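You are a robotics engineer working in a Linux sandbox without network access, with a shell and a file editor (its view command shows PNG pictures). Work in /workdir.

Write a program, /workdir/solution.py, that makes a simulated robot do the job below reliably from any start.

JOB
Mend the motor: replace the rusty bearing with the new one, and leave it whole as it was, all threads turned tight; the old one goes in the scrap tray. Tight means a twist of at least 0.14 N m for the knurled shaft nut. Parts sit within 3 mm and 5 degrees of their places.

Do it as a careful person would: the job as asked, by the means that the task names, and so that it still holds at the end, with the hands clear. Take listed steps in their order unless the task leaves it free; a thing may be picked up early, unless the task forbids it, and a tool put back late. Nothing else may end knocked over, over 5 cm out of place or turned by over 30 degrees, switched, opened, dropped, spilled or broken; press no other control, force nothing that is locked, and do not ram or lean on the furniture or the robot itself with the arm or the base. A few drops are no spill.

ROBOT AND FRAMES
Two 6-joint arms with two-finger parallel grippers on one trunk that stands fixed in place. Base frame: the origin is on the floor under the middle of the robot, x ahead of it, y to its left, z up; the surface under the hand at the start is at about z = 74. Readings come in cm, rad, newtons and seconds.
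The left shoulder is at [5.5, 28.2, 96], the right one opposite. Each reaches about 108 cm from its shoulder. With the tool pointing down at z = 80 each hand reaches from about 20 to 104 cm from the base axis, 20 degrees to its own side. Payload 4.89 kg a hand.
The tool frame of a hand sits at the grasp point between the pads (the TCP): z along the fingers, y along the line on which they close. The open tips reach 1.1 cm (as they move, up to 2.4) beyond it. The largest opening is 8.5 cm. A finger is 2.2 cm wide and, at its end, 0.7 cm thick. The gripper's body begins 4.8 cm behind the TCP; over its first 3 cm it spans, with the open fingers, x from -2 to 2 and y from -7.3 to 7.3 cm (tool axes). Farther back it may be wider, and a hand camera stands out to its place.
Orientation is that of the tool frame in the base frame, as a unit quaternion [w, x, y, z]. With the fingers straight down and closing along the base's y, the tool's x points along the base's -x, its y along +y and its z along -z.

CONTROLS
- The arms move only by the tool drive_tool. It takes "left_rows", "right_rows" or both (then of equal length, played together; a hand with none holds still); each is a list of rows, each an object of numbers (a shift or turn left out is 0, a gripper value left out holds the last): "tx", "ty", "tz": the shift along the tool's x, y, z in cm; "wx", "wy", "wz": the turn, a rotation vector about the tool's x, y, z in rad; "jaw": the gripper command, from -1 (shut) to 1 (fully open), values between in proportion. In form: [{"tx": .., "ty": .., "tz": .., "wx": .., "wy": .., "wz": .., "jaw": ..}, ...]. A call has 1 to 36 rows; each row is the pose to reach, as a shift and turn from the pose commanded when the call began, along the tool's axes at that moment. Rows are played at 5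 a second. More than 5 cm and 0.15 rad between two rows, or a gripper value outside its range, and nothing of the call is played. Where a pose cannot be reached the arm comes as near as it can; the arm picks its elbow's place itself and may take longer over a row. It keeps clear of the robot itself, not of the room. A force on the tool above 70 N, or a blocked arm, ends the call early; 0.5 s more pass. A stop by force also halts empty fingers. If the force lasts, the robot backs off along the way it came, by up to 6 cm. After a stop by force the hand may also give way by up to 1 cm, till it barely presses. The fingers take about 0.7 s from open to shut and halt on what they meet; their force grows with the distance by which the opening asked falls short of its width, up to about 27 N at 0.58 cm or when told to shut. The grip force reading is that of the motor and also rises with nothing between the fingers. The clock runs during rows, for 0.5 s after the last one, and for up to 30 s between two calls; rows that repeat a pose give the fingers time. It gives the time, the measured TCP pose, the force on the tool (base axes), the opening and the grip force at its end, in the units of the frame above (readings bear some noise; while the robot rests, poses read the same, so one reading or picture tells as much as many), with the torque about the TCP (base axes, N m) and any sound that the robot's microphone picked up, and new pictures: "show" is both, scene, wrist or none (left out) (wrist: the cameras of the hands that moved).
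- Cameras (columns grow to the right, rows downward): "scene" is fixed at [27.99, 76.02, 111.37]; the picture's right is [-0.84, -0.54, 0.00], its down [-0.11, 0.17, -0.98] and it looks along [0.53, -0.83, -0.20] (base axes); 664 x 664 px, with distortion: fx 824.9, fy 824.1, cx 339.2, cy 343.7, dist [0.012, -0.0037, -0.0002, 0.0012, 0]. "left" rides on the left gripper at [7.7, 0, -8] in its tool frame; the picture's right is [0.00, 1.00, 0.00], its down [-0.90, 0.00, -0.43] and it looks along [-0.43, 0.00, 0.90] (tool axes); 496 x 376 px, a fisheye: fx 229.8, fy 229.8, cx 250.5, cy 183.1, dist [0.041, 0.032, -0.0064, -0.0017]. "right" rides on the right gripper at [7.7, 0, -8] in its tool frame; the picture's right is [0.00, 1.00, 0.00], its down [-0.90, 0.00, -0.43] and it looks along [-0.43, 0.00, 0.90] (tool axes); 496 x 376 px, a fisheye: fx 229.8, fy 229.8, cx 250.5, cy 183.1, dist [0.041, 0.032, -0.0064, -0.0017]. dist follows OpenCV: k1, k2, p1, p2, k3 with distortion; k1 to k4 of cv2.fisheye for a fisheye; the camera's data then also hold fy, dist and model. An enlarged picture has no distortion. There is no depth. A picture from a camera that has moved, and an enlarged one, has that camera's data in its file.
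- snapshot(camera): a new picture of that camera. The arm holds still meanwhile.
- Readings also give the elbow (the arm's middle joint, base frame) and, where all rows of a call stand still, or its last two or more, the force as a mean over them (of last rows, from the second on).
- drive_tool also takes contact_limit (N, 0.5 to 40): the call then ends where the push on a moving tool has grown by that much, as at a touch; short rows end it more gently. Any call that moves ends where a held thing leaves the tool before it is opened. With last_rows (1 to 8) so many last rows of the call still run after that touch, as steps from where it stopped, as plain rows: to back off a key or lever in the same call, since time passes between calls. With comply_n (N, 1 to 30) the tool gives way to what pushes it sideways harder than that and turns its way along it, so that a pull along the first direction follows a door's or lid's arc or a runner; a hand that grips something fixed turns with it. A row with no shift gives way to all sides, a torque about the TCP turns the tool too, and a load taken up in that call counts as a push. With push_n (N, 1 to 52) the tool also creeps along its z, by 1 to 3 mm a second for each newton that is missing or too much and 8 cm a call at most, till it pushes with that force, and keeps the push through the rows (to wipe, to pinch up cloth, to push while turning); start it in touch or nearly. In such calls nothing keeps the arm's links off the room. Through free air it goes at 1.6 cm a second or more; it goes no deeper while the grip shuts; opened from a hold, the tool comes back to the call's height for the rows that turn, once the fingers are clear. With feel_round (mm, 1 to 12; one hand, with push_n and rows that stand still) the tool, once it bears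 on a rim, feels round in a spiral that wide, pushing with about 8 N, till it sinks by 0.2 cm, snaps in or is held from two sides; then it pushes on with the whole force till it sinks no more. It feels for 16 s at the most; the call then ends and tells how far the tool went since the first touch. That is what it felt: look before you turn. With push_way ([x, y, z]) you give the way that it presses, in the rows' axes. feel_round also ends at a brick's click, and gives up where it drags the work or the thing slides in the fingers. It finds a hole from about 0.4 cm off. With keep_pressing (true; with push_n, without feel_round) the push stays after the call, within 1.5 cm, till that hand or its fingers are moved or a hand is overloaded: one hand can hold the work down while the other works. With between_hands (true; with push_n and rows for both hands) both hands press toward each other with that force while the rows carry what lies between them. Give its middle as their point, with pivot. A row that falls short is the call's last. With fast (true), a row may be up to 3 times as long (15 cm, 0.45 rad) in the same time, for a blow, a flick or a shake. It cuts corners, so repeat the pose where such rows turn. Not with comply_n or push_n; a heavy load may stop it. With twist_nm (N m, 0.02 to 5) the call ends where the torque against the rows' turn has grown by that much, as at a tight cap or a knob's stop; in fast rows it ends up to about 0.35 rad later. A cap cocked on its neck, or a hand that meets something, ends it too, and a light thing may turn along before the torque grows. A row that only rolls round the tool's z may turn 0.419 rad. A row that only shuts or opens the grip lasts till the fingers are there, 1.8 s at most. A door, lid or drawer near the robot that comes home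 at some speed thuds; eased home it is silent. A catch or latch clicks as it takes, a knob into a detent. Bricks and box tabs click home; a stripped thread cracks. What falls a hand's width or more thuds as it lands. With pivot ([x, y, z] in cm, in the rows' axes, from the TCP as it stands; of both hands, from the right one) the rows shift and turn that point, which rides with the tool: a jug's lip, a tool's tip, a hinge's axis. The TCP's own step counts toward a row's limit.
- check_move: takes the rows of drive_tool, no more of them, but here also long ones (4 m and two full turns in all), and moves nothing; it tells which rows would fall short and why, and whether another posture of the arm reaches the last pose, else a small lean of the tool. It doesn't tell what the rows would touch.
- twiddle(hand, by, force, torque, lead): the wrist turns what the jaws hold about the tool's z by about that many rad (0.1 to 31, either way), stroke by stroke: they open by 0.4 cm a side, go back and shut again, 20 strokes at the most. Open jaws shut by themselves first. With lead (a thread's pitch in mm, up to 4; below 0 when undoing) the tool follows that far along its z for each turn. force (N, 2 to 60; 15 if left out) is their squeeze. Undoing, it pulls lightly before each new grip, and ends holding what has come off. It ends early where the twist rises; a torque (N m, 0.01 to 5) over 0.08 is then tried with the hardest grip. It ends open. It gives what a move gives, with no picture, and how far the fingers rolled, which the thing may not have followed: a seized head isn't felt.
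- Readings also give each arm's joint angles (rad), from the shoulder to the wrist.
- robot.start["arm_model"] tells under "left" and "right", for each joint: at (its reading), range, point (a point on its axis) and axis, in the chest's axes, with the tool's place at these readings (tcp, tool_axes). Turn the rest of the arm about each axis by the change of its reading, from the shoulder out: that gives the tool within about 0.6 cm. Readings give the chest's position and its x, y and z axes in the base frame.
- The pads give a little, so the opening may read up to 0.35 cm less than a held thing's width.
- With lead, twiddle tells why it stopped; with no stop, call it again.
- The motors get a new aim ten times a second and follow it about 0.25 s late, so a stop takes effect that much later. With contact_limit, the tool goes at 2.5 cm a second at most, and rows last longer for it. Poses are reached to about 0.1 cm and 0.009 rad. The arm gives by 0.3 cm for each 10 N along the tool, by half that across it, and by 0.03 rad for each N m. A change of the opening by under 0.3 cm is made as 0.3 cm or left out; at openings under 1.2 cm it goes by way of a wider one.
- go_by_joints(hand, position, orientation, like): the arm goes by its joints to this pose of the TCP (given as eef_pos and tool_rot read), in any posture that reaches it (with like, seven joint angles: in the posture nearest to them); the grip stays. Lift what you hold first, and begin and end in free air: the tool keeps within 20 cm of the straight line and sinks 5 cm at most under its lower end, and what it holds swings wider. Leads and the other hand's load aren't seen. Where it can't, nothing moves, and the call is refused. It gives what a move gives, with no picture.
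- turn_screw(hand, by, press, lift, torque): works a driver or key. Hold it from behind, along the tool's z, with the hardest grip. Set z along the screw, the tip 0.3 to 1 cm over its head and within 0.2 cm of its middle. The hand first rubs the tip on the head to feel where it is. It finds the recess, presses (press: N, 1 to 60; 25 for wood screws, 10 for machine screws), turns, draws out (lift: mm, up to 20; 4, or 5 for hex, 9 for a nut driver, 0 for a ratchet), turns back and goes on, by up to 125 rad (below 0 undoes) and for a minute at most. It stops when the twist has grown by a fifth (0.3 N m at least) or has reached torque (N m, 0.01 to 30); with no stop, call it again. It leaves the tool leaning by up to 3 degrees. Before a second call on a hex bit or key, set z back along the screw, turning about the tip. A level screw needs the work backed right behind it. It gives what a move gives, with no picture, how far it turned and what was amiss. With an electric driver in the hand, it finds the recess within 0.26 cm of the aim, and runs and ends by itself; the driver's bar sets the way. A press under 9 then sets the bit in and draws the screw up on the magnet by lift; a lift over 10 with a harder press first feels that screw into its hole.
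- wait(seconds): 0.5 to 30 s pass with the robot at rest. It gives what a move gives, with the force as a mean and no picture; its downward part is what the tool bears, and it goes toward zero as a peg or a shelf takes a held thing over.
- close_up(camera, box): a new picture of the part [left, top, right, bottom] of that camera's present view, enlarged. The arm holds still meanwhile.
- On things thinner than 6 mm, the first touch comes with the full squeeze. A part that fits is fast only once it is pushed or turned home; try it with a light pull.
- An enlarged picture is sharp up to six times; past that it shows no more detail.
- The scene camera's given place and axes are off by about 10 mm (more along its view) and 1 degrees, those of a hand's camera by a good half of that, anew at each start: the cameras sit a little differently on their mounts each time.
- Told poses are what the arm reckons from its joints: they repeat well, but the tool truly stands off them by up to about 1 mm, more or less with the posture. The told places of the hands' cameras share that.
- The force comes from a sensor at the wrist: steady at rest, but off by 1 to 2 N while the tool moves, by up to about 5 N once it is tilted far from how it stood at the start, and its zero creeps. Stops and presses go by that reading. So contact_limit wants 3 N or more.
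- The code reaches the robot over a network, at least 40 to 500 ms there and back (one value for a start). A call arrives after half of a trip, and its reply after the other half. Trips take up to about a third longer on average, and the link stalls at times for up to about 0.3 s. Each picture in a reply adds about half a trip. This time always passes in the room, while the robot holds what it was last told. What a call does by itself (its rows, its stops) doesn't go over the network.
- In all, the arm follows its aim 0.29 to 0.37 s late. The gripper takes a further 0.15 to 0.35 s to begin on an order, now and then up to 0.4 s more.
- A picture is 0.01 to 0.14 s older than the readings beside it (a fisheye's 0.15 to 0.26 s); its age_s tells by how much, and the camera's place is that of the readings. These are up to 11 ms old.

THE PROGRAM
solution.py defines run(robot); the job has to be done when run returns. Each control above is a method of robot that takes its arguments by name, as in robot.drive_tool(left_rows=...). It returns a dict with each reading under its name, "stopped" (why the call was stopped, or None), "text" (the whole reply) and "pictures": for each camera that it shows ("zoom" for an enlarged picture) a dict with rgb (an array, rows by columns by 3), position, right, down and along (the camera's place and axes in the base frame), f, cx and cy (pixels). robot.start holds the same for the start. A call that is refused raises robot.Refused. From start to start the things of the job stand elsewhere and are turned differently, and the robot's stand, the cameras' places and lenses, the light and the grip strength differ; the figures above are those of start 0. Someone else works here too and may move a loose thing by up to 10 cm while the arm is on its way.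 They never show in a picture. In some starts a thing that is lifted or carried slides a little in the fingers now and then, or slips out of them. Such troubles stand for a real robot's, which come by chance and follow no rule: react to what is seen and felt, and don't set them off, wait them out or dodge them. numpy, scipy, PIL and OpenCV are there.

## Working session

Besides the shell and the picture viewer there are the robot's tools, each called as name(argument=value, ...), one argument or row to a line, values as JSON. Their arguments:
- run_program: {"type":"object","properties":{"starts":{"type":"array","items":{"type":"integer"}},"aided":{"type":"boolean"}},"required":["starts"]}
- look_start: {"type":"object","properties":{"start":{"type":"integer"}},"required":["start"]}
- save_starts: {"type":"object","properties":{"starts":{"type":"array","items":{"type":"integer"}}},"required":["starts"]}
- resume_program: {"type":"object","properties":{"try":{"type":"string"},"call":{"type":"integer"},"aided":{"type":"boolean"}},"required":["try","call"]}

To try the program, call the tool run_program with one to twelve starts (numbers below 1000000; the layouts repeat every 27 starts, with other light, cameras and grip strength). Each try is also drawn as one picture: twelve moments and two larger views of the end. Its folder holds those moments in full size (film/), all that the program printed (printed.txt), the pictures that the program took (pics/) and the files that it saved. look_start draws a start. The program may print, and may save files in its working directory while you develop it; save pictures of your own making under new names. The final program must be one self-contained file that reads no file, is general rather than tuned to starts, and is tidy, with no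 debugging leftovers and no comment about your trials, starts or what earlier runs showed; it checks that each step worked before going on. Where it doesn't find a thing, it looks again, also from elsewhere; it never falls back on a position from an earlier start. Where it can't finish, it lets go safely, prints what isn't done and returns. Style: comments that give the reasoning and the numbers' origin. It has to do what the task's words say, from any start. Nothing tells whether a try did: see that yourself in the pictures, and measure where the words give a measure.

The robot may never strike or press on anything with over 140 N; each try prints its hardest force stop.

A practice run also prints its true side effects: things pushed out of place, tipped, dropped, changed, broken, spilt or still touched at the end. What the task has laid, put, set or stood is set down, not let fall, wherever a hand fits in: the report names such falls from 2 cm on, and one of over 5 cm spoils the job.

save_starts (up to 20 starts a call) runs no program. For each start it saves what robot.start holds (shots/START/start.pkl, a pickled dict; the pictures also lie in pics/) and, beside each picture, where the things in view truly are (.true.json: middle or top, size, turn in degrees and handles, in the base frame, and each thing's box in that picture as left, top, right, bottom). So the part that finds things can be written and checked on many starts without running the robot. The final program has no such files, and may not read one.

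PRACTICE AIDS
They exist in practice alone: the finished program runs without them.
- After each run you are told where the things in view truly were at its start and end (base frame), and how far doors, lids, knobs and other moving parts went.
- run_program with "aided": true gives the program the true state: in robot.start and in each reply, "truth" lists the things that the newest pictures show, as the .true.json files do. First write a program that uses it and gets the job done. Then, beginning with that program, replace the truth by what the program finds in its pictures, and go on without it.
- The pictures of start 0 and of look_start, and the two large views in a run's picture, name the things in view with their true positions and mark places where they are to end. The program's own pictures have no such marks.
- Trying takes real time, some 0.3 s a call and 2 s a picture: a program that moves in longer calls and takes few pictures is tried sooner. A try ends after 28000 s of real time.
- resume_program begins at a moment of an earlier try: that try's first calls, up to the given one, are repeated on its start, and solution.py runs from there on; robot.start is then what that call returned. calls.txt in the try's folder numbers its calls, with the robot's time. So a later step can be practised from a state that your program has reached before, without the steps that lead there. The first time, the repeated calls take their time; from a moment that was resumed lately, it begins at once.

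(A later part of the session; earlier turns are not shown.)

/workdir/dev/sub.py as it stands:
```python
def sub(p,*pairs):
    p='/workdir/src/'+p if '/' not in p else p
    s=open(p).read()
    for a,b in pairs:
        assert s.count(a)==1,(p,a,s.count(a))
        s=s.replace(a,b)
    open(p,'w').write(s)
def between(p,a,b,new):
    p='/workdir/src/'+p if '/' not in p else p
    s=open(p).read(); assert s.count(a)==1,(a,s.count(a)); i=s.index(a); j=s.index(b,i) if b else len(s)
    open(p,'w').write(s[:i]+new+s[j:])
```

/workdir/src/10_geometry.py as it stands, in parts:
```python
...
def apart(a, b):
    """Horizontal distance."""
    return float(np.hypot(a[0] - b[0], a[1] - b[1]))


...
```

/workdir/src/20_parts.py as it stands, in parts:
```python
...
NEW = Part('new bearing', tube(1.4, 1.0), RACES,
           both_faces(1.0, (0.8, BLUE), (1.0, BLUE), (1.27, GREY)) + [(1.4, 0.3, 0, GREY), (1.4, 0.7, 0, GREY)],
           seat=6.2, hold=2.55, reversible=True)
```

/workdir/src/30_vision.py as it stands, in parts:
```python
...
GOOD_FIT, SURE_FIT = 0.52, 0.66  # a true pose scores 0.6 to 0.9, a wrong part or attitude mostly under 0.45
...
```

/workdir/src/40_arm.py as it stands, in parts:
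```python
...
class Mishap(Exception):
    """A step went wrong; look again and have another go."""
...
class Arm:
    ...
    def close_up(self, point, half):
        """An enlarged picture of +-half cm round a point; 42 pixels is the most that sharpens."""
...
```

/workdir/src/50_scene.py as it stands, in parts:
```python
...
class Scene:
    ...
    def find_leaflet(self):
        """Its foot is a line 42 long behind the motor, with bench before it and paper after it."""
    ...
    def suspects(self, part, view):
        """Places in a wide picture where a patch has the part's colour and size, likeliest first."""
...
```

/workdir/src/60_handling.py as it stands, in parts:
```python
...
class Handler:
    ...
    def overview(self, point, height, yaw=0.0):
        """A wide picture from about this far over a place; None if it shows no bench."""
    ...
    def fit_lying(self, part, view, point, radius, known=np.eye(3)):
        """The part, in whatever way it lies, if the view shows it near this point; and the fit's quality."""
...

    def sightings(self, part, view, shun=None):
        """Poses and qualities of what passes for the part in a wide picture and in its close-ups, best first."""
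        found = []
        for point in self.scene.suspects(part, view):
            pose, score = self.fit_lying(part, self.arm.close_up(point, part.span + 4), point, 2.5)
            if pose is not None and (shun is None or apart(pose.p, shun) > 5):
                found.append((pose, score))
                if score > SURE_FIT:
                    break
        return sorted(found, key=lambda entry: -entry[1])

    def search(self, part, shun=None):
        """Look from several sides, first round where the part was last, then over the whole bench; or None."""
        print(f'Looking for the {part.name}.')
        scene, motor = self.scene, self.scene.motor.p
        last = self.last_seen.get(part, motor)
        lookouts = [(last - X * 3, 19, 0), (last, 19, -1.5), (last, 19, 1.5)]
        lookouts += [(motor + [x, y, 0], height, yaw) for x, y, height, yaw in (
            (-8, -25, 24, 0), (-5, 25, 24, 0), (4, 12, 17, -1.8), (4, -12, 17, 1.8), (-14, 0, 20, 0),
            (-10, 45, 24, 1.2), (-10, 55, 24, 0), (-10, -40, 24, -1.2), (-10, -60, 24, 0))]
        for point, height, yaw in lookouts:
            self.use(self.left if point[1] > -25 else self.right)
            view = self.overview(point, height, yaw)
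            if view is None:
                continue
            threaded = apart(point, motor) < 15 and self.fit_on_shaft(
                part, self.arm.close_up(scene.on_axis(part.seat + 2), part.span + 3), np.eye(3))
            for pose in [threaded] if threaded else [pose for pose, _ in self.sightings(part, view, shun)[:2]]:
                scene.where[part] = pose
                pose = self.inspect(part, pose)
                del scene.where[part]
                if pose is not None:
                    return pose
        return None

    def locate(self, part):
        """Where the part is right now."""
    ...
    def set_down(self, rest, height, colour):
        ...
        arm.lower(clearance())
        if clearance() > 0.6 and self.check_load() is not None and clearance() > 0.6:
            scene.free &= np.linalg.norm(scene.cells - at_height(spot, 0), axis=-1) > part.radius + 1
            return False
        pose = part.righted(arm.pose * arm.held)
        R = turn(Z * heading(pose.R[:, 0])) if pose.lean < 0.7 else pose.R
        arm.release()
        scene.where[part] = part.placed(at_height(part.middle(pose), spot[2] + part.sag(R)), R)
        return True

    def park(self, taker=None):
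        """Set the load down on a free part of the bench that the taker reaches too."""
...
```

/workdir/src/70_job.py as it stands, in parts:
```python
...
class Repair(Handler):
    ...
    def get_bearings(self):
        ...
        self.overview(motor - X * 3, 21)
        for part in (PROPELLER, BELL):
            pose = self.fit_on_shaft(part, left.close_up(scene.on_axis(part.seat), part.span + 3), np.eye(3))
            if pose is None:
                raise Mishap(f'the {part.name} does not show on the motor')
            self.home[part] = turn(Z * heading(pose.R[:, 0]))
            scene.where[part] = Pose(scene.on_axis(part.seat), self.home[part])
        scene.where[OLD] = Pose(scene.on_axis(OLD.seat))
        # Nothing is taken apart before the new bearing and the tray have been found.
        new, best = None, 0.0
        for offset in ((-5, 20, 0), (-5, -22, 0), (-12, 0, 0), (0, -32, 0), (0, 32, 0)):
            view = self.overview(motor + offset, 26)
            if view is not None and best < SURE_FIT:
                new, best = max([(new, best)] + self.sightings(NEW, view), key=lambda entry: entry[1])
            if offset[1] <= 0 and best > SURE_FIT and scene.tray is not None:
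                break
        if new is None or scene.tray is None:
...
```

View /workdir/dev/a.png

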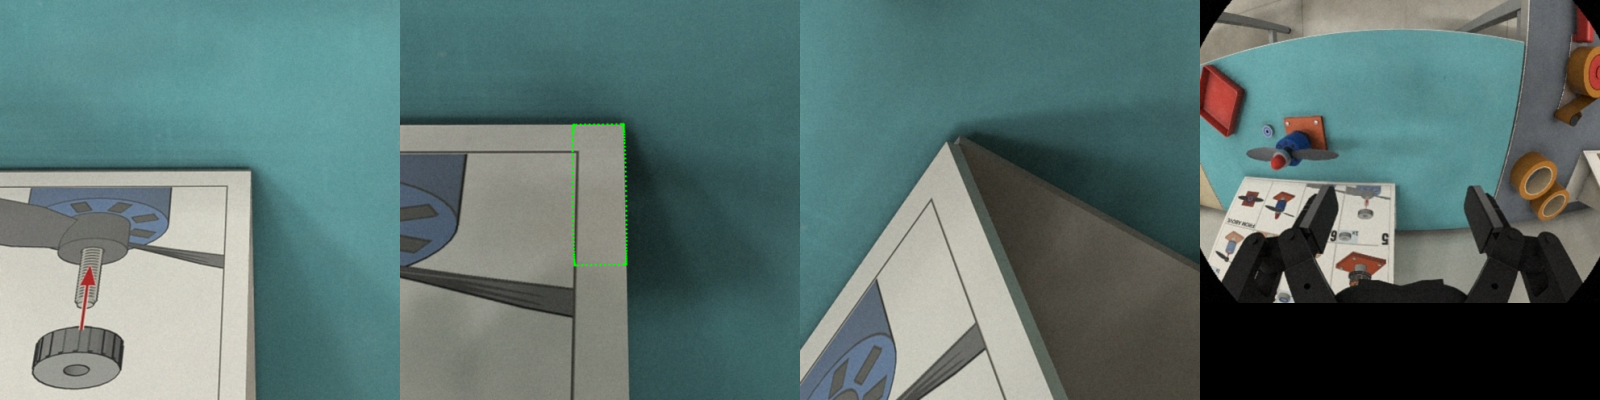

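```bash
cd /workdir; cat > /tmp/e6.py <<'E'
import sys; sys.path.insert(0,'/workdir/dev')
from sub import *
between('70_job.py',"        # Nothing is taken apart before","        return True\n\n    def feel_bench",'''        # Nothing is taken apart before the tray and the new bearing have been found.
        for x, y in ((-5, 20), (-5, -22), (-12, 0), (0, -32), (0, 32)):
            self.overview(motor + [x, y, 0], 26)
            if y <= 0 and scene.tray is not None:
                break
        else:
            raise Mishap('the scrap tray is nowhere to be seen')
        scene.find_leaflet()
        self.locate(NEW)
''')
between('60_handling.py',"    def sightings(","    def search(",'''    def sightings(self, part, view, shun):
        """Whatever passes for the part in a wide picture and in close-ups from the same place, best first."""
        found = []
        for point in self.scene.suspects(part, view):
            pose, score = self.fit_lying(part, self.arm.close_up(point, part.span + 4), point, 2.5)
            if pose is not None and (shun is None or apart(pose.p, shun) > 5):
                found.append((pose, score))
                if score > SURE_FIT and pose.lean < 0.25:  # seen edge-on it is a mere oblong, and never sure
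                    break
        return [pose for pose, _ in sorted(found, key=lambda entry: -entry[1])]

''')
sub('60_handling.py',("[pose for pose, _ in self.sightings(part, view, shun)[:2]]","self.sightings(part, view, shun)[:2]"))
E
python /tmp/e6.py; sed -n '/    def inspect/,/# Picking up/p' src/60_handling.py; grep -A22 "inspect 0.7s new bearing None" runs/022_start158/log.txt | cut -c1-170
```

```text
    def inspect(self, part, pose):
        """Measure a part from close by; None if it is not where it was thought to be."""
        scene = self.scene
        if scene.on_shaft(part, pose):
            self.use(self.left)
            R = turn(Z * heading(pose.R[:, 0]))
            return self.fit_on_shaft(part, self.look_at(part, pose), R)
        arm = self.arm_for(part.middle(pose))
        if arm is None:
            return None
        self.use(arm)
        if not arm.calibrated:
            self.overview(pose.p, 16)
            pose = self.calibrate(part, pose)
            if pose is None:
                return None
        views = [self.look_at(part, pose)]
        pose, _ = self.fit_lying(part, views[0], part.middle(pose), 2, pose.R)
        if pose is None:
            return None
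        blockers, play = scene.things(part), leeway(0.3, 0.1, 0.1)
        if scene.lies_flat(part, pose):
            # The ground's height is better known than the depth that one picture gives.
            ray = unit(views[0].pose.p - part.middle(pose))
            pose = pose.shifted(ray * (scene.floor_under(pose.p) - pose.p[2]) / ray[2])
            return Pose(pose.p, turn(Z * heading(pose.R[:, 0])))
        # Anything else gets a second view, which settles its height and which end is its top.
        views.append(self.look_at(part, pose, avoid=arm.yaw))
        cuts = [view.aimed(part.middle(pose), part.span + 2.5, 40 / np.sqrt(part.span)) for view in views]
        guesses = [pose, self.fit_lying(part, views[1], part.middle(pose), 1.5, pose.R)[0]]
        guesses = [part.placed(part.middle(guess), R) for guess in guesses if guess for R in part.either_way(guess.R)]
        guesses = [refine(part, guess, cuts, blockers, play) for guess in guesses]
        scores = [np.mean([quality(part, guess, cut, blockers) for cut in cuts]) for guess in guesses]
        return part.righted(guesses[np.argmax(scores)]) if max(scores) > 0.75 * GOOD_FIT else None

    def sightings(self, part, view, shun):
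        """Whatever passes for the part in a wide picture and in close-ups from the same place, best first."""
        found = []
        for point in self.scene.suspects(part, view):
            pose, score = self.fit_lying(part, self.arm.close_up(point, part.span + 4), point, 2.5)
            if pose is not None and (shun is None or apart(pose.p, shun) > 5):
                found.append((pose, score))
                if score > SURE_FIT and pose.lean < 0.25:  # seen edge-on it is a mere oblong, and never sure
                    break
        return [pose for pose, _ in sorted(found, key=lambda entry: -entry[1])]

    def search(self, part, shun=None):
        """Look from several sides, first round where the part was last, then over the whole bench; or None."""
        print(f'Looking for the {part.name}.')
        scene, motor = self.scene, self.scene.motor.p
        last = self.last_seen.get(part, motor)
        lookouts = [(last - X * 3, 19, 0), (last, 19, -1.5), (last, 19, 1.5)]
        lookouts += [(motor + [x, y, 0], height, yaw) for x, y, height, yaw in (
            (-8, -25, 24, 0), (-5, 25, 24, 0), (4, 12, 17, -1.8), (4, -12, 17, 1.8), (-14, 0, 20, 0),
            (-10, 45, 24, 1.2), (-10, 55, 24, 0), (-10, -40, 24, -1.2), (-10, -60, 24, 0))]
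        for point, height, yaw in lookouts:
            self.use(self.left if point[1] > -25 else self.right)
            view = self.overview(point, height, yaw)
            if view is None:
                continue
            threaded = apart(point, motor) < 15 and self.fit_on_shaft(
                part, self.arm.close_up(scene.on_axis(part.seat + 2), part.span + 3), np.eye(3))
            for pose in [threaded] if threaded else self.sightings(part, view, shun)[:2]:
                scene.where[part] = pose
                pose = self.inspect(part, pose)
                del scene.where[part]
                if pose is not None:
                    return pose
        return None

    def locate(self, part):
        """Where the part is right now."""
        where, pose = self.scene.where, None
        if part in where and len(self.missed) % 4 == 3:  # what cannot be gripped may be a look-alike
            doubted = where.pop(part)
            where[part] = self.search(part, doubted.p) or doubted
        if part in where:
            pose = self.inspect(part, where[part])
            self.last_seen[part] = where.pop(part).p
        pose = pose or self.search(part)
        if pose is None:
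            raise Stuck(f'the {part.name} is nowhere to be seen within reach')
        where[part] = pose
        return pose

    # Picking up
   # inspect 0.7s new bearing None true [85.7, 22.4, 85.5] tilt 28
>>>> Looking for the new bearing.
207 [396] l search/overview/travel  n5  p[82.46 22.49 92.99] a[-0.   -0.01  0.  ] f[-0. -1. -0.] t0.01 w4.25 g0.1 
208 [398] l search/overview/grip  n1  p[82.46 22.49 92.99] a[-0.   -0.01  0.  ] f[-0. -1.  0.] t0.01 w8.53 g0.1 
209 l search/overview/snapshot snapshot 
   # learn 0.2s tray (array([75.5, -1. ,  0. ]), -45) true [([75.3, -0.5, 75.4], 53.0)]
210 l locate/search/close_up close_up 
      fit new bearing n1 q0.17 [85.48 22.45 85.66] lean 1
   # suspects 0.0s [[97.0, 40.0, 75.2], [87.0, 65.0, 75.2], [97.0, 31.0, 75.2], [97.0, 27.0, 75.2], [77.5, 15.0, 75.2]]
211 l search/sightings/close_up close_up 
      fit new bearing n1 q0.07 [96.84 39.51 75.2 ] lean 1
      fit new bearing n71 q0.42 [97.35 40.82 75.59] lean 79
212 l search/sightings/close_up close_up 
      fit new bearing n1 q0.03 [84.43 64.99 75.04] lean 7
      fit new bearing n71 q0.15 [84.74 65.23 75.52] lean 35
213 l search/sightings/close_up close_up 
      fit new bearing n1 q0.08 [96.95 33.19 74.95] lean 2
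      fit new bearing n71 q0.34 [97.82 29.08 75.58] lean 59
214 l search/sightings/close_up close_up 
      fit new bearing n1 q0.00 
      fit new bearing n71 q0.32 [97.7  29.07 75.66] lean 59
215 l search/sightings/close_up close_up 
      fit new bearing n1 q0.25 [77.77 15.56 76.45] lean 2
```

```bash
cd /workdir; awk '/^215 /,/Done: put on the new/' runs/022_start158/log.txt | grep -vE "^ +fit .* q0\.[0-4]|learn|sightings/close_up" | cut -c1-170 | head -60
```

```text
216 [409] l search/overview/travel  n14  p[85.43 22.5  92.91] a[-1.5  0.   0. ] f[-1. -1.  0.] t0.01 w8.53 g0.0 
217 l search/overview/snapshot snapshot 
218 l locate/search/close_up close_up 
   # suspects 0.0s [[86.0, 16.5, 75.2], [81.0, 19.5, 75.2], [77.5, 15.0, 75.2]]
      fit new bearing n71 q0.86 [85.71 22.4  85.34] lean 28
220 [417] l inspect/look_at/travel  n12  p[83.37 23.29 91.87] a[-0.37 -0.   -0.  ] f[-1. -0.  0.] t0.0 w8.53 g0.0 
221 l inspect/look_at/close_up close_up 
      fit new bearing n1 q0.87 [85.72 22.43 85.37] lean 28
222 [421] l inspect/look_at/travel  n11  p[85.55 24.95 91.86] a[-1.49  0.    0.  ] f[-0. -1. -0.] t0.0 w8.53 g0.0 
223 l inspect/look_at/close_up close_up 
      fit new bearing n1 q0.87 [85.68 22.38 85.38] lean 28
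   # inspect 1.8s new bearing mid [85.67 22.44 85.45] lean 28 yaw 1.7 ERR [-0.03  0.04 -0.05] ttilt 28 tyaw -16.0
   # plan_grasp 0.0s [85.86 22.36 86.82] [-0.38  0.15 -0.  ] (np.float64(2.8), np.float64(4.199999999999999))
224 [423] l take/pick/grip  n1  p[85.54 24.94 91.87] a[-1.49  0.    0.  ] f[-1. -1. -0.] t0.0 w4.25 g0.2 
225 [427] l take/pick/travel  n13  p[86.55 22.17 91.27] a[-0.38  0.15 -0.  ] f[-1. -1.  0.] t-0.03 w4.25 g0.1 
226 [429] l put_on/take/pick  n3 {'contact_limit': 5} p[85.82 22.4  86.81] a[-0.38  0.15 -0.  ] f[-0. -0.  1.] t-0.01 w4.25 g0.1 
227 [431] l pick/close_on/grip  n1  p[85.77 22.36 86.84] a[-0.38  0.15  0.01] f[0. 1. 1.] t-0.03 w2.75 g27.6 
228 [433] l put_on/take/pick  n3 {'contact_limit': 15} p[86.48 22.09 91.17] a[-0.38  0.15 -0.  ] f[-0. -1. -1.] t-0.02 w2.75 g27.1 
   # plan_rest 0.1s [86.51 33.2  76.59] [-0.38 -0.3   0.  ]
229 [436] l park/set_down/travel  n11  p[86.51 33.23 81.16] a[-0.38 -0.3   0.  ] f[-1.  1. -0.] t-0.02 w2.75 g27.8 
230 l set_down/check_load/close_up close_up 
      fit new bearing n1 q0.85 [87.   33.09 79.84] lean 2
   # check_load 0.1s True held [0.07 0.05 1.89] mid [87.   33.09 79.84] lean 2 yaw -0.5 ERR [-0.   -0.01 -0.06] ttilt 2 tyaw -17.0
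231 [439] l park/set_down/lower  n3 {'contact_limit': 5} p[86.53 33.21 77.12] a[-0.38 -0.3   0.  ] f[-2.  0. -0.] t0.01 w2.75 g27.1 
232 [442] l park/set_down/lower  n15 {'contact_limit': 3} p[86.56 33.23 76.56] a[-0.38 -0.3   0.  ] f[-1. -0.  0.] t0.01 w2.75 g27.3 stopped in row 9 (left hand): the for
233 [443] l set_down/release/grip  n1  p[86.56 33.23 76.56] a[-0.38 -0.3   0.  ] f[-1.  0. -0.] t-0.01 w3.94 g0.0 
234 [446] l inspect/look_at/travel  n10  p[87.02 33.08 80.99] a[ 0.   -0.01  0.  ] f[-1. -1.  0.] t0.0 w3.94 g0.0 
235 [448] l inspect/look_at/grip  n1  p[87.02 33.08 80.98] a[-0. -0. -0.] f[-0. -1.  0.] t0.0 w4.25 g0.0 
236 l inspect/look_at/close_up close_up 
      fit new bearing n1 q0.85 [87.03 33.11 74.44] lean 0
   # inspect 0.7s new bearing mid [87.02 33.11 74.48] lean 0 yaw -0.5 ERR [ 0.02  0.01 -0.02] ttilt 0 tyaw -15.0
   # plan_grasp 0.0s [87.02 33.11 76.53] [-0.  0.  0.] (np.float64(2.8), np.float64(4.199999999999999))
237 [449] l take/pick/travel  n2  p[87.04 33.1  81.06] a[ 0.   -0.    0.01] f[-0.  0.  0.] t0.0 w4.25 g0.1 
238 [452] l put_on/take/pick  n3 {'contact_limit': 5} p[87.02 33.19 76.46] a[-0.  0. -0.] f[-1. -0.  0.] t0.01 w4.25 g0.0 
239 [453] l pick/close_on/grip  n1  p[87.02 33.19 76.48] a[-0.  0. -0.] f[-0. -0.  1.] t0.01 w2.69 g25.9 
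240 [456] l put_on/mount/travel  n12  p[85.45 22.47 89.9 ] a[-0.  0. -0.] f[-0. -0. -0.] t-0.01 w2.69 g25.9 
241 l mount/check_load/close_up close_up 
      fit new bearing n1 q0.83 [85.48 22.51 87.86] lean 0
   # check_load 0.1s True held [-0.03  0.03  2.54] mid [85.48 22.51 87.86] lean 0 yaw -0.5 ERR [-0.02  0.01 -0.04] ttilt 0 tyaw -16.0
242 [458] l put_on/mount  n2  p[85.45 22.46 89.9 ] a[-0.  0. -0.] f[-0. -0. -0.] t0.01 w2.69 g25.9 
243 [459] l put_on/mount  n2 {'contact_limit': 4} p[85.49 22.48 88.22] a[-0.  0. -0.] f[-1.  0.  0.] t0.01 w2.69 g25.6 
244 [469] l put_on/mount/press_home  n4 {'push_n': 8, 'feel_round': 4} p[85.42 22.48 82.66] a[ 0.   -0.01 -0.  ] f[ 1. -0.  0.] t0.01 w2.58 g24.4 stopped in row 4 (left h
245 [470] l press_home/release/grip  n1  p[85.42 22.48 82.66] a[-0.   -0.01 -0.  ] f[-0. -0.  0.] t0.01 w3.81 g0.0 
246 [472] l inspect/look_at/travel  n5  p[85.47 22.5  88.68] a[ 0.  0. -0.] f[-0.  0.  1.] t0.0 w3.81 g0.0 
247 [474] l inspect/look_at/grip  n1  p[85.48 22.49 88.68] a[ 0.  0. -0.] f[-1.  0.  0.] t0.01 w4.25 g0.0 
248 l inspect/look_at/close_up close_up 
      fit new bearing n1 q0.87 [85.48 22.52 80.61] lean 0
   # inspect 0.6s new bearing mid [85.48 22.52 80.61] lean 0 yaw -0.4 ERR [-0.02  0.02 -0.09] ttilt 0 tyaw -22.0
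>>>> Done: put on the new bearing
```

```bash
cd /workdir; cat build.sh; wc -l src/*; cat src/50_scene.py
```

```text
#!/bin/bash
# usage: build.sh [dev [extra.py]]
cd /workdir
cat src/[0-7]*.py > solution.py
if [ "$1" = dev ]; then
  if [ -n "$2" ]; then sed "/^#EXTRA/r $2" dev/hook.py >> solution.py; else cat dev/hook.py >> solution.py; fi
fi
python -c "import ast;ast.parse(open('solution.py').read())" && wc -l solution.py
    7 src/00_head.py
  128 src/10_geometry.py
  166 src/20_parts.py
  255 src/30_vision.py
  185 src/40_arm.py
  169 src/50_scene.py
  477 src/60_handling.py
  356 src/70_job.py
 1743 total


# --------------------------------------------------------------------------------------
# What is known of the bench and of the things on it
# --------------------------------------------------------------------------------------

SHAFT_TOP = 11.4  # heights over the bench
THREAD_TOP = 9.8  # the nut's underside when it rests on the start of the thread
TRAY_FLOOR = 0.4
CELL = 0.5  # of the maps
MAP_ORIGIN, MAP_SHAPE = np.array([25.0, -80.0]), (220, 360)  # all that the arms reach ahead


def biggest(mask):
    """The largest connected patch of a mask."""
    count, labels, stats, _ = cv2.connectedComponentsWithStats(mask.astype(np.uint8))
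    return labels == 1 + np.argmax(stats[1:, cv2.CC_STAT_AREA]) if count > 1 else mask


def square_of(colour, teal, side, least):
    """Pose of a square with bench round it and at least this share of the colour in it, or None."""
    u, v = CELL * (np.indices((49, 49)) - 24)
    evidence, best, found = colour.astype(np.float32) - teal, 0.0, None
    for angle in np.arange(-9, 9) * np.pi / 36:
        off = np.maximum(np.abs(u * np.cos(angle) + v * np.sin(angle)), np.abs(v * np.cos(angle) - u * np.sin(angle)))
        inside, rim = off < side / 2, (off >= side / 2) & (off < side / 2 + 2)
        share = cv2.filter2D(evidence, -1, inside / inside.sum())
        border = -cv2.filter2D(evidence, -1, rim / rim.sum())
        score = np.where((share > least) & (border > 0.3), share + border, 0)
        if score.max() > best:
            best, index = score.max(), np.unravel_index(score.argmax(), MAP_SHAPE)
            found = Pose(np.r_[MAP_ORIGIN + CELL * np.array(index), 0], turn(Z * angle))
    return found


def depth_of(mask):
    """Distance of each cell from the edge of the mask."""
    return cv2.distanceTransform(mask.astype(np.uint8), cv2.DIST_L2, 5) * CELL


def look_up(layer, points):
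    index = np.round((np.asarray(points)[..., :2] - MAP_ORIGIN) / CELL).astype(int)
    index = np.clip(index, 0, np.array(MAP_SHAPE) - 1)
    return layer[index[..., 0], index[..., 1]]


class Scene:
    def __init__(self):
        self.top = 74.0  # the bench's height as the task gives it, until it has been felt
        self.cells = np.dstack([MAP_ORIGIN + CELL * np.moveaxis(np.indices(MAP_SHAPE), 0, -1), np.zeros(MAP_SHAPE)])
        self.teal, self.pale, self.free = np.zeros((3, *MAP_SHAPE), bool)  # ever, ever, when last seen
        self.inland = np.zeros(MAP_SHAPE)  # distance from the bench's edge
        self.motor = self.tray = self.leaflet = None  # poses at z = 0, under the thing's middle
        self.where = {}  # poses of the parts that are not in a hand

    def on_axis(self, height):
        return at_height(self.motor.p, self.top + height)

    def on_shaft(self, part, pose):
        return apart(part.middle(pose), self.motor.p) < 0.5 and pose.lean < 0.25 and pose.p[2] > self.top + 3

    def floor_under(self, point):
        """Height of the bench, the plate or the tray's floor, whichever is on top there."""
        return max(slab.pose.p[2] + slab.half[2] for slab in self.ground() if slab.distance(at_height(point, self.top - 1)) < 0)

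    def lies_flat(self, part, pose):
        level_ends = abs(pose.R[2, 0]) * part.span < 0.5
        return pose.lean < 0.14 and level_ends and abs(pose.p[2] - self.floor_under(pose.p)) < 0.35

    def bears(self, part, pose):
        """Whether a part can rest like this, give or take the error of one view."""
        hull = pose(part.hull())
        return hull[:, 2].min() > self.top - 0.9 and gap(hull, self.ground() + self.things(part)).min() < 1

    def in_tray(self, point):
        return np.abs(self.tray.local(point)[:2]).max() < 5.2 and point[2] < self.top + 2.5

    # Solids

    def ground(self, clutter=0.0):
        """What things lie on: the bench (raised by the clutter), the motor's 9 x 9 plate, the tray's floor."""
        slabs = [(Pose([80, 0, 0]), 200, clutter), (self.motor, 4.5, 0.8), (self.tray, 6.5, TRAY_FLOOR)]
        return [Solid(pose.shifted(Z * (self.top - 20)), half, half, 20 + height)
                for pose, half, height in slabs if pose is not None]

    def things(self, without=None):
        """All else that is known to stand about."""
        solids = [solid for part, pose in self.where.items() if part is not without for solid in part.solids(pose)]
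        if self.motor is not None:
            # Post, flange, stator and shaft, as (radius, from, to); and the plate's four bolts.
            for radius, low, high in ((1.3, 0.8, 3.3), (2.7, 3.3, 3.9), (2.3, 3.9, 5.9), (0.41, 5.9, SHAFT_TOP)):
                solids.append(Solid(Pose(self.on_axis((low + high) / 2)), radius, (high - low) / 2))
            solids += [Solid(Pose(self.motor(np.array([x, y, self.top + 1]))), 0.5, 0.25)
                       for x in (-3.4, 3.4) for y in (-3.4, 3.4)]
        if self.tray is not None:  # 13 x 13 x 2.8
            solids += [Solid(self.tray * Pose(level(a) * 6.35 + Z * (self.top + 1.4), turn(Z * a)), 0.3, 6.5, 1.4)
                       for a in np.arange(4) * np.pi / 2]
        if self.leaflet is not None:  # a tent 42 wide and 28 high whose front leans back 15 degrees or more
            front = self.leaflet * Pose(Z * self.top, turn(Y * np.radians(15)))
            solids.append(Solid(front * Pose([6, 0, 15]), 6, 23, 15))
        return solids

    def hazards(self):
        """For travel: a loose thing up to 3 cm high may lie anywhere, and the shaft counts as stout."""
        stout = [] if self.motor is None else [Solid(Pose(self.on_axis(0)), 3, SHAFT_TOP)]
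        return self.ground(2.4) + self.things() + stout

    # Reading wide pictures

    def plan(self, view, height):
        """The picture's colour masks, laid on a level plane, and which cells it shows."""
        points = self.cells + Z * (self.top + height)
        steep = unit(points - view.pose.p)[..., 2] < -0.5
        rgb = sample(view.rgb, view.project(points))
        lit = rgb.max(-1) > 0.65 * np.exp(view.bench[1])  # the hand has at most half of the bench's brightness
        seen = view.shows(points) & steep & (lit | view.past_hand(points))
        return colour_masks(rgb, view.bench) & seen, seen

    def learn(self, view):
        """Take in the bench's extent, its free places and the tray from a wide picture."""
        masks, seen = self.plan(view, 0)
        self.free = np.where(seen, cv2.medianBlur(masks[TEAL].astype(np.uint8), 3) > 0, self.free)
        self.teal |= self.free
        self.pale |= masks[GREY]
        if self.teal.any():
            outline = cv2.convexHull(np.argwhere(biggest(self.teal))[:, ::-1].astype(np.int32))
            self.inland = depth_of(cv2.fillConvexPoly(np.zeros(MAP_SHAPE, np.uint8), outline, 1))
        masks, _ = self.plan(view, 1.4)
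        self.tray = square_of(masks[RED], masks[TEAL], 13, 0.75) or self.tray

    def find_plate(self, view):
        """The motor's plate, half hidden by the motor; those printed on the leaflet have no bench round them."""
        masks, _ = self.plan(view, 0.8)
        return square_of(masks[ORANGE], masks[TEAL], 9, 0.25)

    def find_leaflet(self):
        """Its foot is a line 42 long behind the motor, with bench before it and paper after it."""
        best, self.leaflet = 12, None  # at least 12 cm of it must show
        back, along = np.meshgrid(np.arange(4, 20, CELL), np.arange(-45.0, 46), indexing='ij')
        for angle in np.arange(-0.5, 0.5, 0.02):
            points = Pose(self.motor.p, turn(Z * angle))(np.dstack([back, along, 0 * back]))
            before, after = (look_up(self.teal, points + level(angle) * way) * 1.0 for way in (-0.6, 0.6))
            score = before * (1 - after) * look_up(self.pale, points + level(angle) * 0.6) - 0.5 * after
            score = cv2.blur(score, (41, 1), borderType=cv2.BORDER_CONSTANT) * 41
            index = np.unravel_index(score.argmax(), score.shape)
            if score[index] > best:
                best, self.leaflet = score[index], Pose(points[index], turn(Z * angle))

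    def suspects(self, part, view):
        """Places in a wide picture where a patch has the part's colour and size, likeliest first."""
        height = 0.4 + 0.6 * part.radius
        masks = self.plan(view, height)[0]
        mask = np.float32(0.6) * masks[[tint[3] for tint in part.tints]].any(0) + np.float32(0.4) * masks[part.colour]
        u, v = CELL * (np.indices((45, 45)) - 22)
        strength = np.zeros(MAP_SHAPE, np.float32)
        for angle in np.arange(18) * np.pi / 18 if part is PROPELLER else [0]:
            along, aside = u * np.cos(angle) + v * np.sin(angle), v * np.cos(angle) - u * np.sin(angle)
            off = np.hypot(np.maximum(np.abs(along) - (part.span - part.radius), 0), aside) / part.radius
            core, rim = off < 0.85, (off > 1.4) & (off < 2.0)
            strength = np.maximum(strength, cv2.filter2D(mask, -1, core / core.sum() - rim / rim.sum()))
        peaks = (strength == cv2.dilate(strength, np.ones((7, 7)))) & (strength > 0.07) & (self.inland > 1)
        points = self.cells[peaks][np.argsort(-strength[peaks])] + Z * (self.top + height)
        # Patches that a known thing accounts for come last: the part may still lie on top of it.
        explained = hidden(points, view.pose.p, self.things(part)) | (gap(points, self.things(part)) < 0.3)
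        found = []
        for point in np.vstack([points[~explained][:8], points[explained][:2]]):
            if all(apart(point, other) > 2 for other in found):
                found.append(point)
        return found
```

```bash
cd /workdir; cat src/70_job.py
```

```text
# --------------------------------------------------------------------------------------
# The job
# --------------------------------------------------------------------------------------

PITCH = 0.125  # of the shaft's thread
STROKE = np.radians(225)  # a multiple of 45 degrees, so each new grip meets the same kind of facet
LEAD = PITCH * STROKE / (2 * np.pi)
TIGHT = 0.28  # N m: twice what is asked, since the sensor is off by up to 0.04; it meets a hard stop here
SEATED = 0.25  # a part's height is measured to about 0.1; the task allows 0.3
TRUE_TURN = np.radians(2.5)  # half of what the task allows


class Repair(Handler):
    def __init__(self, robot):
        super().__init__(robot)
        self.home = {}  # the turn of bell and propeller as found
        self.tight = False
        self.cap_pushes, self.snapped = 0, False

    def persist(self, step, *parts):
        """Repeat a step, each time from a fresh look, till it reports that it is done."""
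        trouble = 'it would not go'
        for _ in range(14):
            try:
                self.recover()
                if step(*parts):
                    return
            except (Mishap, self.robot.Refused) as mishap:
                trouble = str(mishap)
                print(f'Trying again: {trouble}.')
        raise Stuck(trouble)

    # Getting one's bearings

    def get_bearings(self):
        """Find the motor, feel the bench, calibrate the left camera and note how things stand."""
        scene, left = self.scene, self.left
        self.arm = self.right
        self.use(left)
        for x, y in ((70, 18), (80, 12), (65, -5), (65, 35), (55, 15)):  # spread over what the arm reaches
            view = self.overview((x, y), 32)
            scene.motor = view and scene.find_plate(view)
            if scene.motor is not None:
                break
        else:
            raise Stuck('the motor is nowhere to be seen')
        motor = scene.motor.p
        self.overview(motor + [-3, 12, 0], 30)
        self.overview(motor + [-3, -14, 0], 30)
        scene.find_leaflet()
        scene.where = {CAP: Pose(scene.on_axis(CAP.seat))}
        self.feel_bench()

        self.overview(motor - X * 5, 24)
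        cap = Pose(scene.on_axis(CAP.seat))
        cap, score = fit_uncalibrated(CAP, left.close_up(cap.p, 6), cap, 4)
        if score < GOOD_FIT:
            raise Mishap('the cap does not show on the motor')
        scene.motor = Pose(at_height(cap.p, 0), scene.motor.R)
        cap = scene.where[CAP] = Pose(scene.on_axis(CAP.seat))
        cap = self.calibrate(CAP, cap)
        if cap is None:
            raise Mishap('the views of the cap do not agree')
        scene.motor = Pose(at_height(cap.p, 0), scene.motor.R)

        scene.where = {part: Pose(scene.on_axis(part.seat)) for part in (CAP, NUT)}
        scene.teal[:] = scene.pale[:] = False  # map it anew with the calibrated camera
        self.overview(motor - X * 3, 21)
        for part in (PROPELLER, BELL):
            pose = self.fit_on_shaft(part, left.close_up(scene.on_axis(part.seat), part.span + 3), np.eye(3))
            if pose is None:
                raise Mishap(f'the {part.name} does not show on the motor')
            self.home[part] = turn(Z * heading(pose.R[:, 0]))
            scene.where[part] = Pose(scene.on_axis(part.seat), self.home[part])
        scene.where[OLD] = Pose(scene.on_axis(OLD.seat))
        # Nothing is taken apart before the tray and the new bearing have been found.
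        for x, y in ((-5, 20), (-5, -22), (-12, 0), (0, -32), (0, 32)):
            self.overview(motor + [x, y, 0], 26)
            if y <= 0 and scene.tray is not None:
                break
        else:
            raise Mishap('the scrap tray is nowhere to be seen')
        scene.find_leaflet()
        self.locate(NEW)
        return True

    def feel_bench(self):
        """Touch the bench on a free spot; the grips pass only 0.14 cm over it."""
        scene, arm = self.scene, self.arm
        spots, costs = self.bench_spots(BELL)
        costs += 100 * (np.linalg.norm(spots - scene.on_axis(0), axis=1) < PROPELLER.span + 8)
        spot = next((spot for spot in spots[np.argsort(costs)] if arm.reaches(Pose(spot + [3, 0, 18], DOWN))), None)
        if spot is None:
            raise Mishap('no free spot shows on the bench')
        arm.grip(2.5)
        self.travel(Pose(spot + Z * 18, DOWN))
        self.travel(Pose(spot + Z * 7, DOWN))
        heights = []
        for _ in range(6):
            if arm.lower(arm.pose.p[2] - finger_reach(arm.opening) - (heights or [scene.top])[-1]):
                heights.append(arm.pose.p[2] - finger_reach(arm.opening))
                arm.shift(Z * 0.5)
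            if len(heights) > 1 and abs(heights[-1] - heights[-2]) < 0.1:
                scene.top = np.mean(heights[-2:])
                arm.shift(Z * 15)
                return
        raise Mishap('the bench could not be felt')

    # At the shaft

    def reach_shaft(self, part, yaw):
        """Bring the open fingers round a part that is on the shaft."""
        arm, scene = self.arm, self.scene
        height = scene.where[part].p[2] - scene.top
        height = part.seat if height < part.seat + SEATED else height
        tool = Pose(scene.on_axis(height + part.hold), attitude(yaw))
        arm.grip(2 * part.radius + 1.4)
        self.travel(self.safe(tool))
        arm.follow([tool], contact_limit=5)
        if np.linalg.norm(arm.pose.p - tool.p) > 0.35:
            raise Mishap(f'the fingers met something on their way to the {part.name}')
        return tool

    def unscrew(self):
        """Undo the nut stroke by stroke till it follows a light pull; ends holding it."""
        arm = self.arm
        tool = self.reach_shaft(NUT, -STROKE / 2)
        for _ in range(20):
            self.close_on(NUT, 2 * NUT.radius)
            arm.roll(-STROKE, sink=-LEAD)
            tool = tool.shifted(Z * LEAD)
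            nearly_off = tool.p[2] - NUT.hold - self.scene.top > THREAD_TOP - 0.5 * LEAD
            if nearly_off and arm.shift(Z * 0.6, step=0.1, contact_limit=6):
                return
            self.regrip(tool)
        raise Mishap('the nut does not come off')

    def regrip(self, tool):
        """Let go of the nut and roll back to the start of a stroke."""
        arm = self.arm
        self.scene.where[NUT] = Pose(tool.p - Z * NUT.hold)
        arm.release()
        arm.roll(arm.yaw - angles_of(tool.R)[0])
        arm.follow([tool])

    def screw_down(self):
        """Run the nut down and tighten it till the wrist feels TIGHT."""
        arm, scene = self.arm, self.scene
        tool = self.reach_shaft(NUT, STROKE / 2)
        lowest = scene.top + NUT.seat + NUT.hold
        for _ in range(18):
            zero = arm.twist
            self.close_on(NUT, 2 * NUT.radius)
            # Full speed only while the seat is surely more than a stroke away.
            far = tool.p[2] - lowest > 3 * LEAD
            sink = LEAD if tool.p[2] > lowest else 0.0
            if not arm.roll(STROKE, 0.41 if far else 0.12, sink, twist_nm=0.1):
                # Near the seat the twist is read at rest; the last steps add 0.15 N m at most.
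                while arm.yaw > -YAWS[-1] and arm.twist - zero < TIGHT:
                    arm.roll(0.022 if arm.twist - zero > 0.13 else 0.07)
            self.tight = arm.twist - zero >= TIGHT
            tool = tool.shifted(-Z * sink)
            if self.tight:
                arm.release()
                scene.where[NUT] = Pose(scene.on_axis(NUT.seat))
                return
            self.regrip(tool)
        raise Mishap('the nut does not come tight')

    def take(self, part):
        """Get a part that has just been located into the hand, from the shaft or from anywhere else."""
        arm, scene = self.arm, self.scene
        pose = scene.where[part]
        if not scene.on_shaft(part, pose):
            self.pick(part)
            return
        if part is NUT:
            self.unscrew()
        else:
            self.reach_shaft(part, self.yaw_for(part, pose))
            self.close_on(part, 2 * part.radius)
        # Straight up till its underside has passed the tip.  The cap's fit lets go at about 10 N.
        rise = scene.top + SHAFT_TOP + 0.5 - (arm.pose * arm.held).p[2]
        if not arm.shift(Z * rise, contact_limit=35):
            scene.where[part] = arm.pose * arm.held
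            arm.release()
            raise Mishap(f'the {part.name} does not come off the shaft')
        if part is NUT:
            arm.roll(arm.yaw)

    def over_shaft(self, height):
        """The tool pose that holds the load upright on the shaft's line, turned as it was found."""
        arm, part = self.arm, self.arm.load
        held = part.righted(Pose(np.zeros(3), DOWN) * arm.held)
        axis = np.cross(held.axis, Z)
        upright = turn(unit(axis) * held.lean)
        yaws = [0.0]
        if part.period:  # the very same turn if the wrist has it, else one that looks the same
            yaw = heading(self.home[part][:, 0]) - heading(upright @ held.R[:, 0])
            yaws = sorted(wrap(yaw + np.arange(0, 2 * np.pi, part.period)), key=lambda each: abs(each - arm.yaw))
        R = turn(Z * next(yaw for yaw in yaws if abs(yaw) < 2)) @ upright
        return Pose(self.scene.on_axis(height) - R @ held.p, R @ DOWN)

    def press_home(self):
        """Let the load feel its way onto the shaft and down to its seat, and let go."""
        arm, part, scene = self.arm, self.arm.load, self.scene
        seat, force = THREAD_TOP if part is NUT else part.seat, 8
        if part is CAP:  # it snaps on under about 10 N
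            force, self.cap_pushes = 20 + 4 * min(self.cap_pushes, 3), self.cap_pushes + 1
        for _ in range(3):  # the bell may stop at the shaft's tip, and once more on the stator
            arm.drive([{}] * 4, push_n=force, feel_round=4, push_way=(-arm.pose.R[2]).tolist())
            self.snapped = part is CAP and any(sound in arm.text.partition('heard')[2] for sound in ('snap', 'click'))
            height = part.middle(arm.pose * arm.held)[2] - part.height / 2 - scene.top
            if height < seat + 0.3:
                break
        bore = 3.0 if part is BELL else 0.0  # how high its bore begins
        if height + bore > SHAFT_TOP - 0.3:
            raise Mishap(f'the {part.name} did not find the shaft')
        R = turn(Z * heading((arm.pose * arm.held).R[:, 0]))
        arm.release()
        scene.where[part] = Pose(scene.on_axis(seat), R)

    def mount(self):
        """Put the load on the shaft; false if it sits too badly in the fingers for that."""
        arm, part = self.arm, self.arm.load

        def square():
            held = part.righted(Pose(np.zeros(3), DOWN) * arm.held)
            # The hand must not come down on what is under the part, and must have 0.3 cm of it.
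            deepest, shallowest = part.hold - 0.35, finger_reach(arm.opening) + part.height - 0.3
            return held.lean < 0.2 and deepest < -held.p[2] < shallowest and abs(held.p[0]) < 1.5

        if not square():
            return False
        self.travel(self.safe(self.over_shaft(SHAFT_TOP)))
        if self.check_load() is None or not square():
            return False
        entry = self.over_shaft(SHAFT_TOP + 0.3 - (3.0 if part is BELL else 0.0))
        arm.follow([Pose(at_height(entry.p, arm.pose.p[2]), entry.R)])
        arm.follow([entry], contact_limit=4)
        self.press_home()
        return True

    def askew(self, part, pose):
        """How far a part on the shaft is turned from how it was found."""
        return wrap(heading(pose.R[:, 0]) - heading(self.home[part][:, 0]), part.period) if part.period else 0.0

    # The steps; each begins with a look and is repeated till that look shows it done

    def take_off(self, part):
        pose = self.locate(part)
        if self.scene.lies_flat(part, pose) and apart(pose.p, self.scene.motor.p) > part.radius + 8:
            return True
        self.take(part)
        self.park()
        return False

    def scrap(self):
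        """Lay the rusty bearing in the tray.  If it fell in, it is taken up and laid down after all."""
        scene = self.scene
        self.locate(OLD)
        self.take(OLD)
        for _ in range(3):
            offsets = disc(3, 1)
            spots, costs = scene.tray.p + Z * (scene.top + TRAY_FLOOR) + offsets, 4 * np.linalg.norm(offsets, axis=1)
            rest = self.plan_rest(spots, costs)
            if rest is None:
                break
            laid = self.set_down(rest, TRAY_FLOOR, RED)
            self.overview(scene.tray.p - X * 4, 18)  # to see the result, or where the tray has gone
            if laid:
                point = OLD.middle(scene.where[OLD])
                pose, _ = self.fit_lying(OLD, self.arm.close_up(point, 5), point, 2)
                return pose is not None and scene.in_tray(OLD.middle(pose))
        self.park(self.right if self.arm is self.left else self.left)  # for the other hand
        return False

    def put_on(self, part):
        scene = self.scene
        pose = self.locate(part)
        if not scene.on_shaft(part, pose):
            self.take(part)
            if self.arm is not self.left or not self.mount():
                self.park()
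            return False
        height = pose.p[2] - scene.top
        seated = abs(height - part.seat) < SEATED and abs(self.askew(part, pose)) < TRUE_TURN
        if part is NUT and self.tight and not seated:  # tight too high up: off and on again
            self.tight = False
            self.take(NUT)
            self.park()
        elif part is NUT and not self.tight and height < THREAD_TOP + 0.3:
            if self.true_propeller():  # last chance: the nut clamps it to the bell
                self.screw_down()
        elif seated and (part is not CAP or self.snapped or self.cap_pushes > 2):
            return True
        else:
            self.reach_shaft(part, self.yaw_for(part, pose))
            self.close_on(part, 2 * part.radius)
            if part.period:
                self.arm.roll(self.askew(part, pose), 0.1)
            self.press_home()
        return False

    def true_propeller(self):
        """The propeller spins freely and may have been nudged; turn it back by a blade."""
        arm, scene = self.left, self.scene
        pose = self.locate(PROPELLER)
        askew = self.askew(PROPELLER, pose)
        if abs(askew) < TRUE_TURN:
            return True
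        # The blade is widest 5 cm out.  Take the one that stays farther from the leaflet.
        now = wrap(heading(pose.R[:, 0]) - askew / 2 - np.pi + 0.3, np.pi) + np.pi - 0.3 + askew / 2
        yaw = wrap(now - askew / 2, np.pi) + askew / 2
        arc = [Pose(scene.on_axis(PROPELLER.seat + 2.3) + level(now - back) * 5.2, attitude(yaw - back))
               for back in np.linspace(0, askew, 2 + int(abs(askew) / 0.08))]
        arm.grip(4.2)
        self.travel(arc[0])
        arm.grip(2.0)
        arm.follow(arc[1:], contact_limit=15)
        arm.grip(4.2)
        scene.where[PROPELLER] = Pose(pose.p, turn(-Z * askew) @ pose.R)
        return False

    def clear_hands(self):
        """Set down what may still be held, and take the hand away."""
        try:
            self.recover()
        except (Mishap, Stuck):
            arm = self.arm
            if arm.load is not None:  # no good place: straight down till it rests on something
                part, arm.load = arm.load, None
                arm.follow([Pose(at_height(arm.pose.p, self.scene.top), arm.pose.R)], contact_limit=4)
                arm.grip(2 * part.radius + 1.4)
        self.withdraw()


def run(robot):
    job = Repair(robot)
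    steps = [('find the motor, the new bearing and the tray', job.get_bearings)]
    steps += [(f'take off the {part.name}', job.take_off, part) for part in (CAP, NUT, PROPELLER, BELL)]
    steps += [('put the rusty bearing in the tray', job.scrap)]
    steps += [(f'put on the {part.name}', job.put_on, part) for part in (NEW, BELL, PROPELLER, NUT, CAP)]
    steps += [('set the propeller as it was', job.true_propeller)]
    try:
        while steps:
            job.persist(*steps[0][1:])
            print('Done:', steps.pop(0)[0])
    except Stuck as reason:
        print(f'Giving up: {reason}. Not done:', '; '.join(step[0] for step in steps))
    try:
        job.clear_hands()
    except (Mishap, robot.Refused) as reason:
        print(f'The hand is not clear: {reason}.')
```

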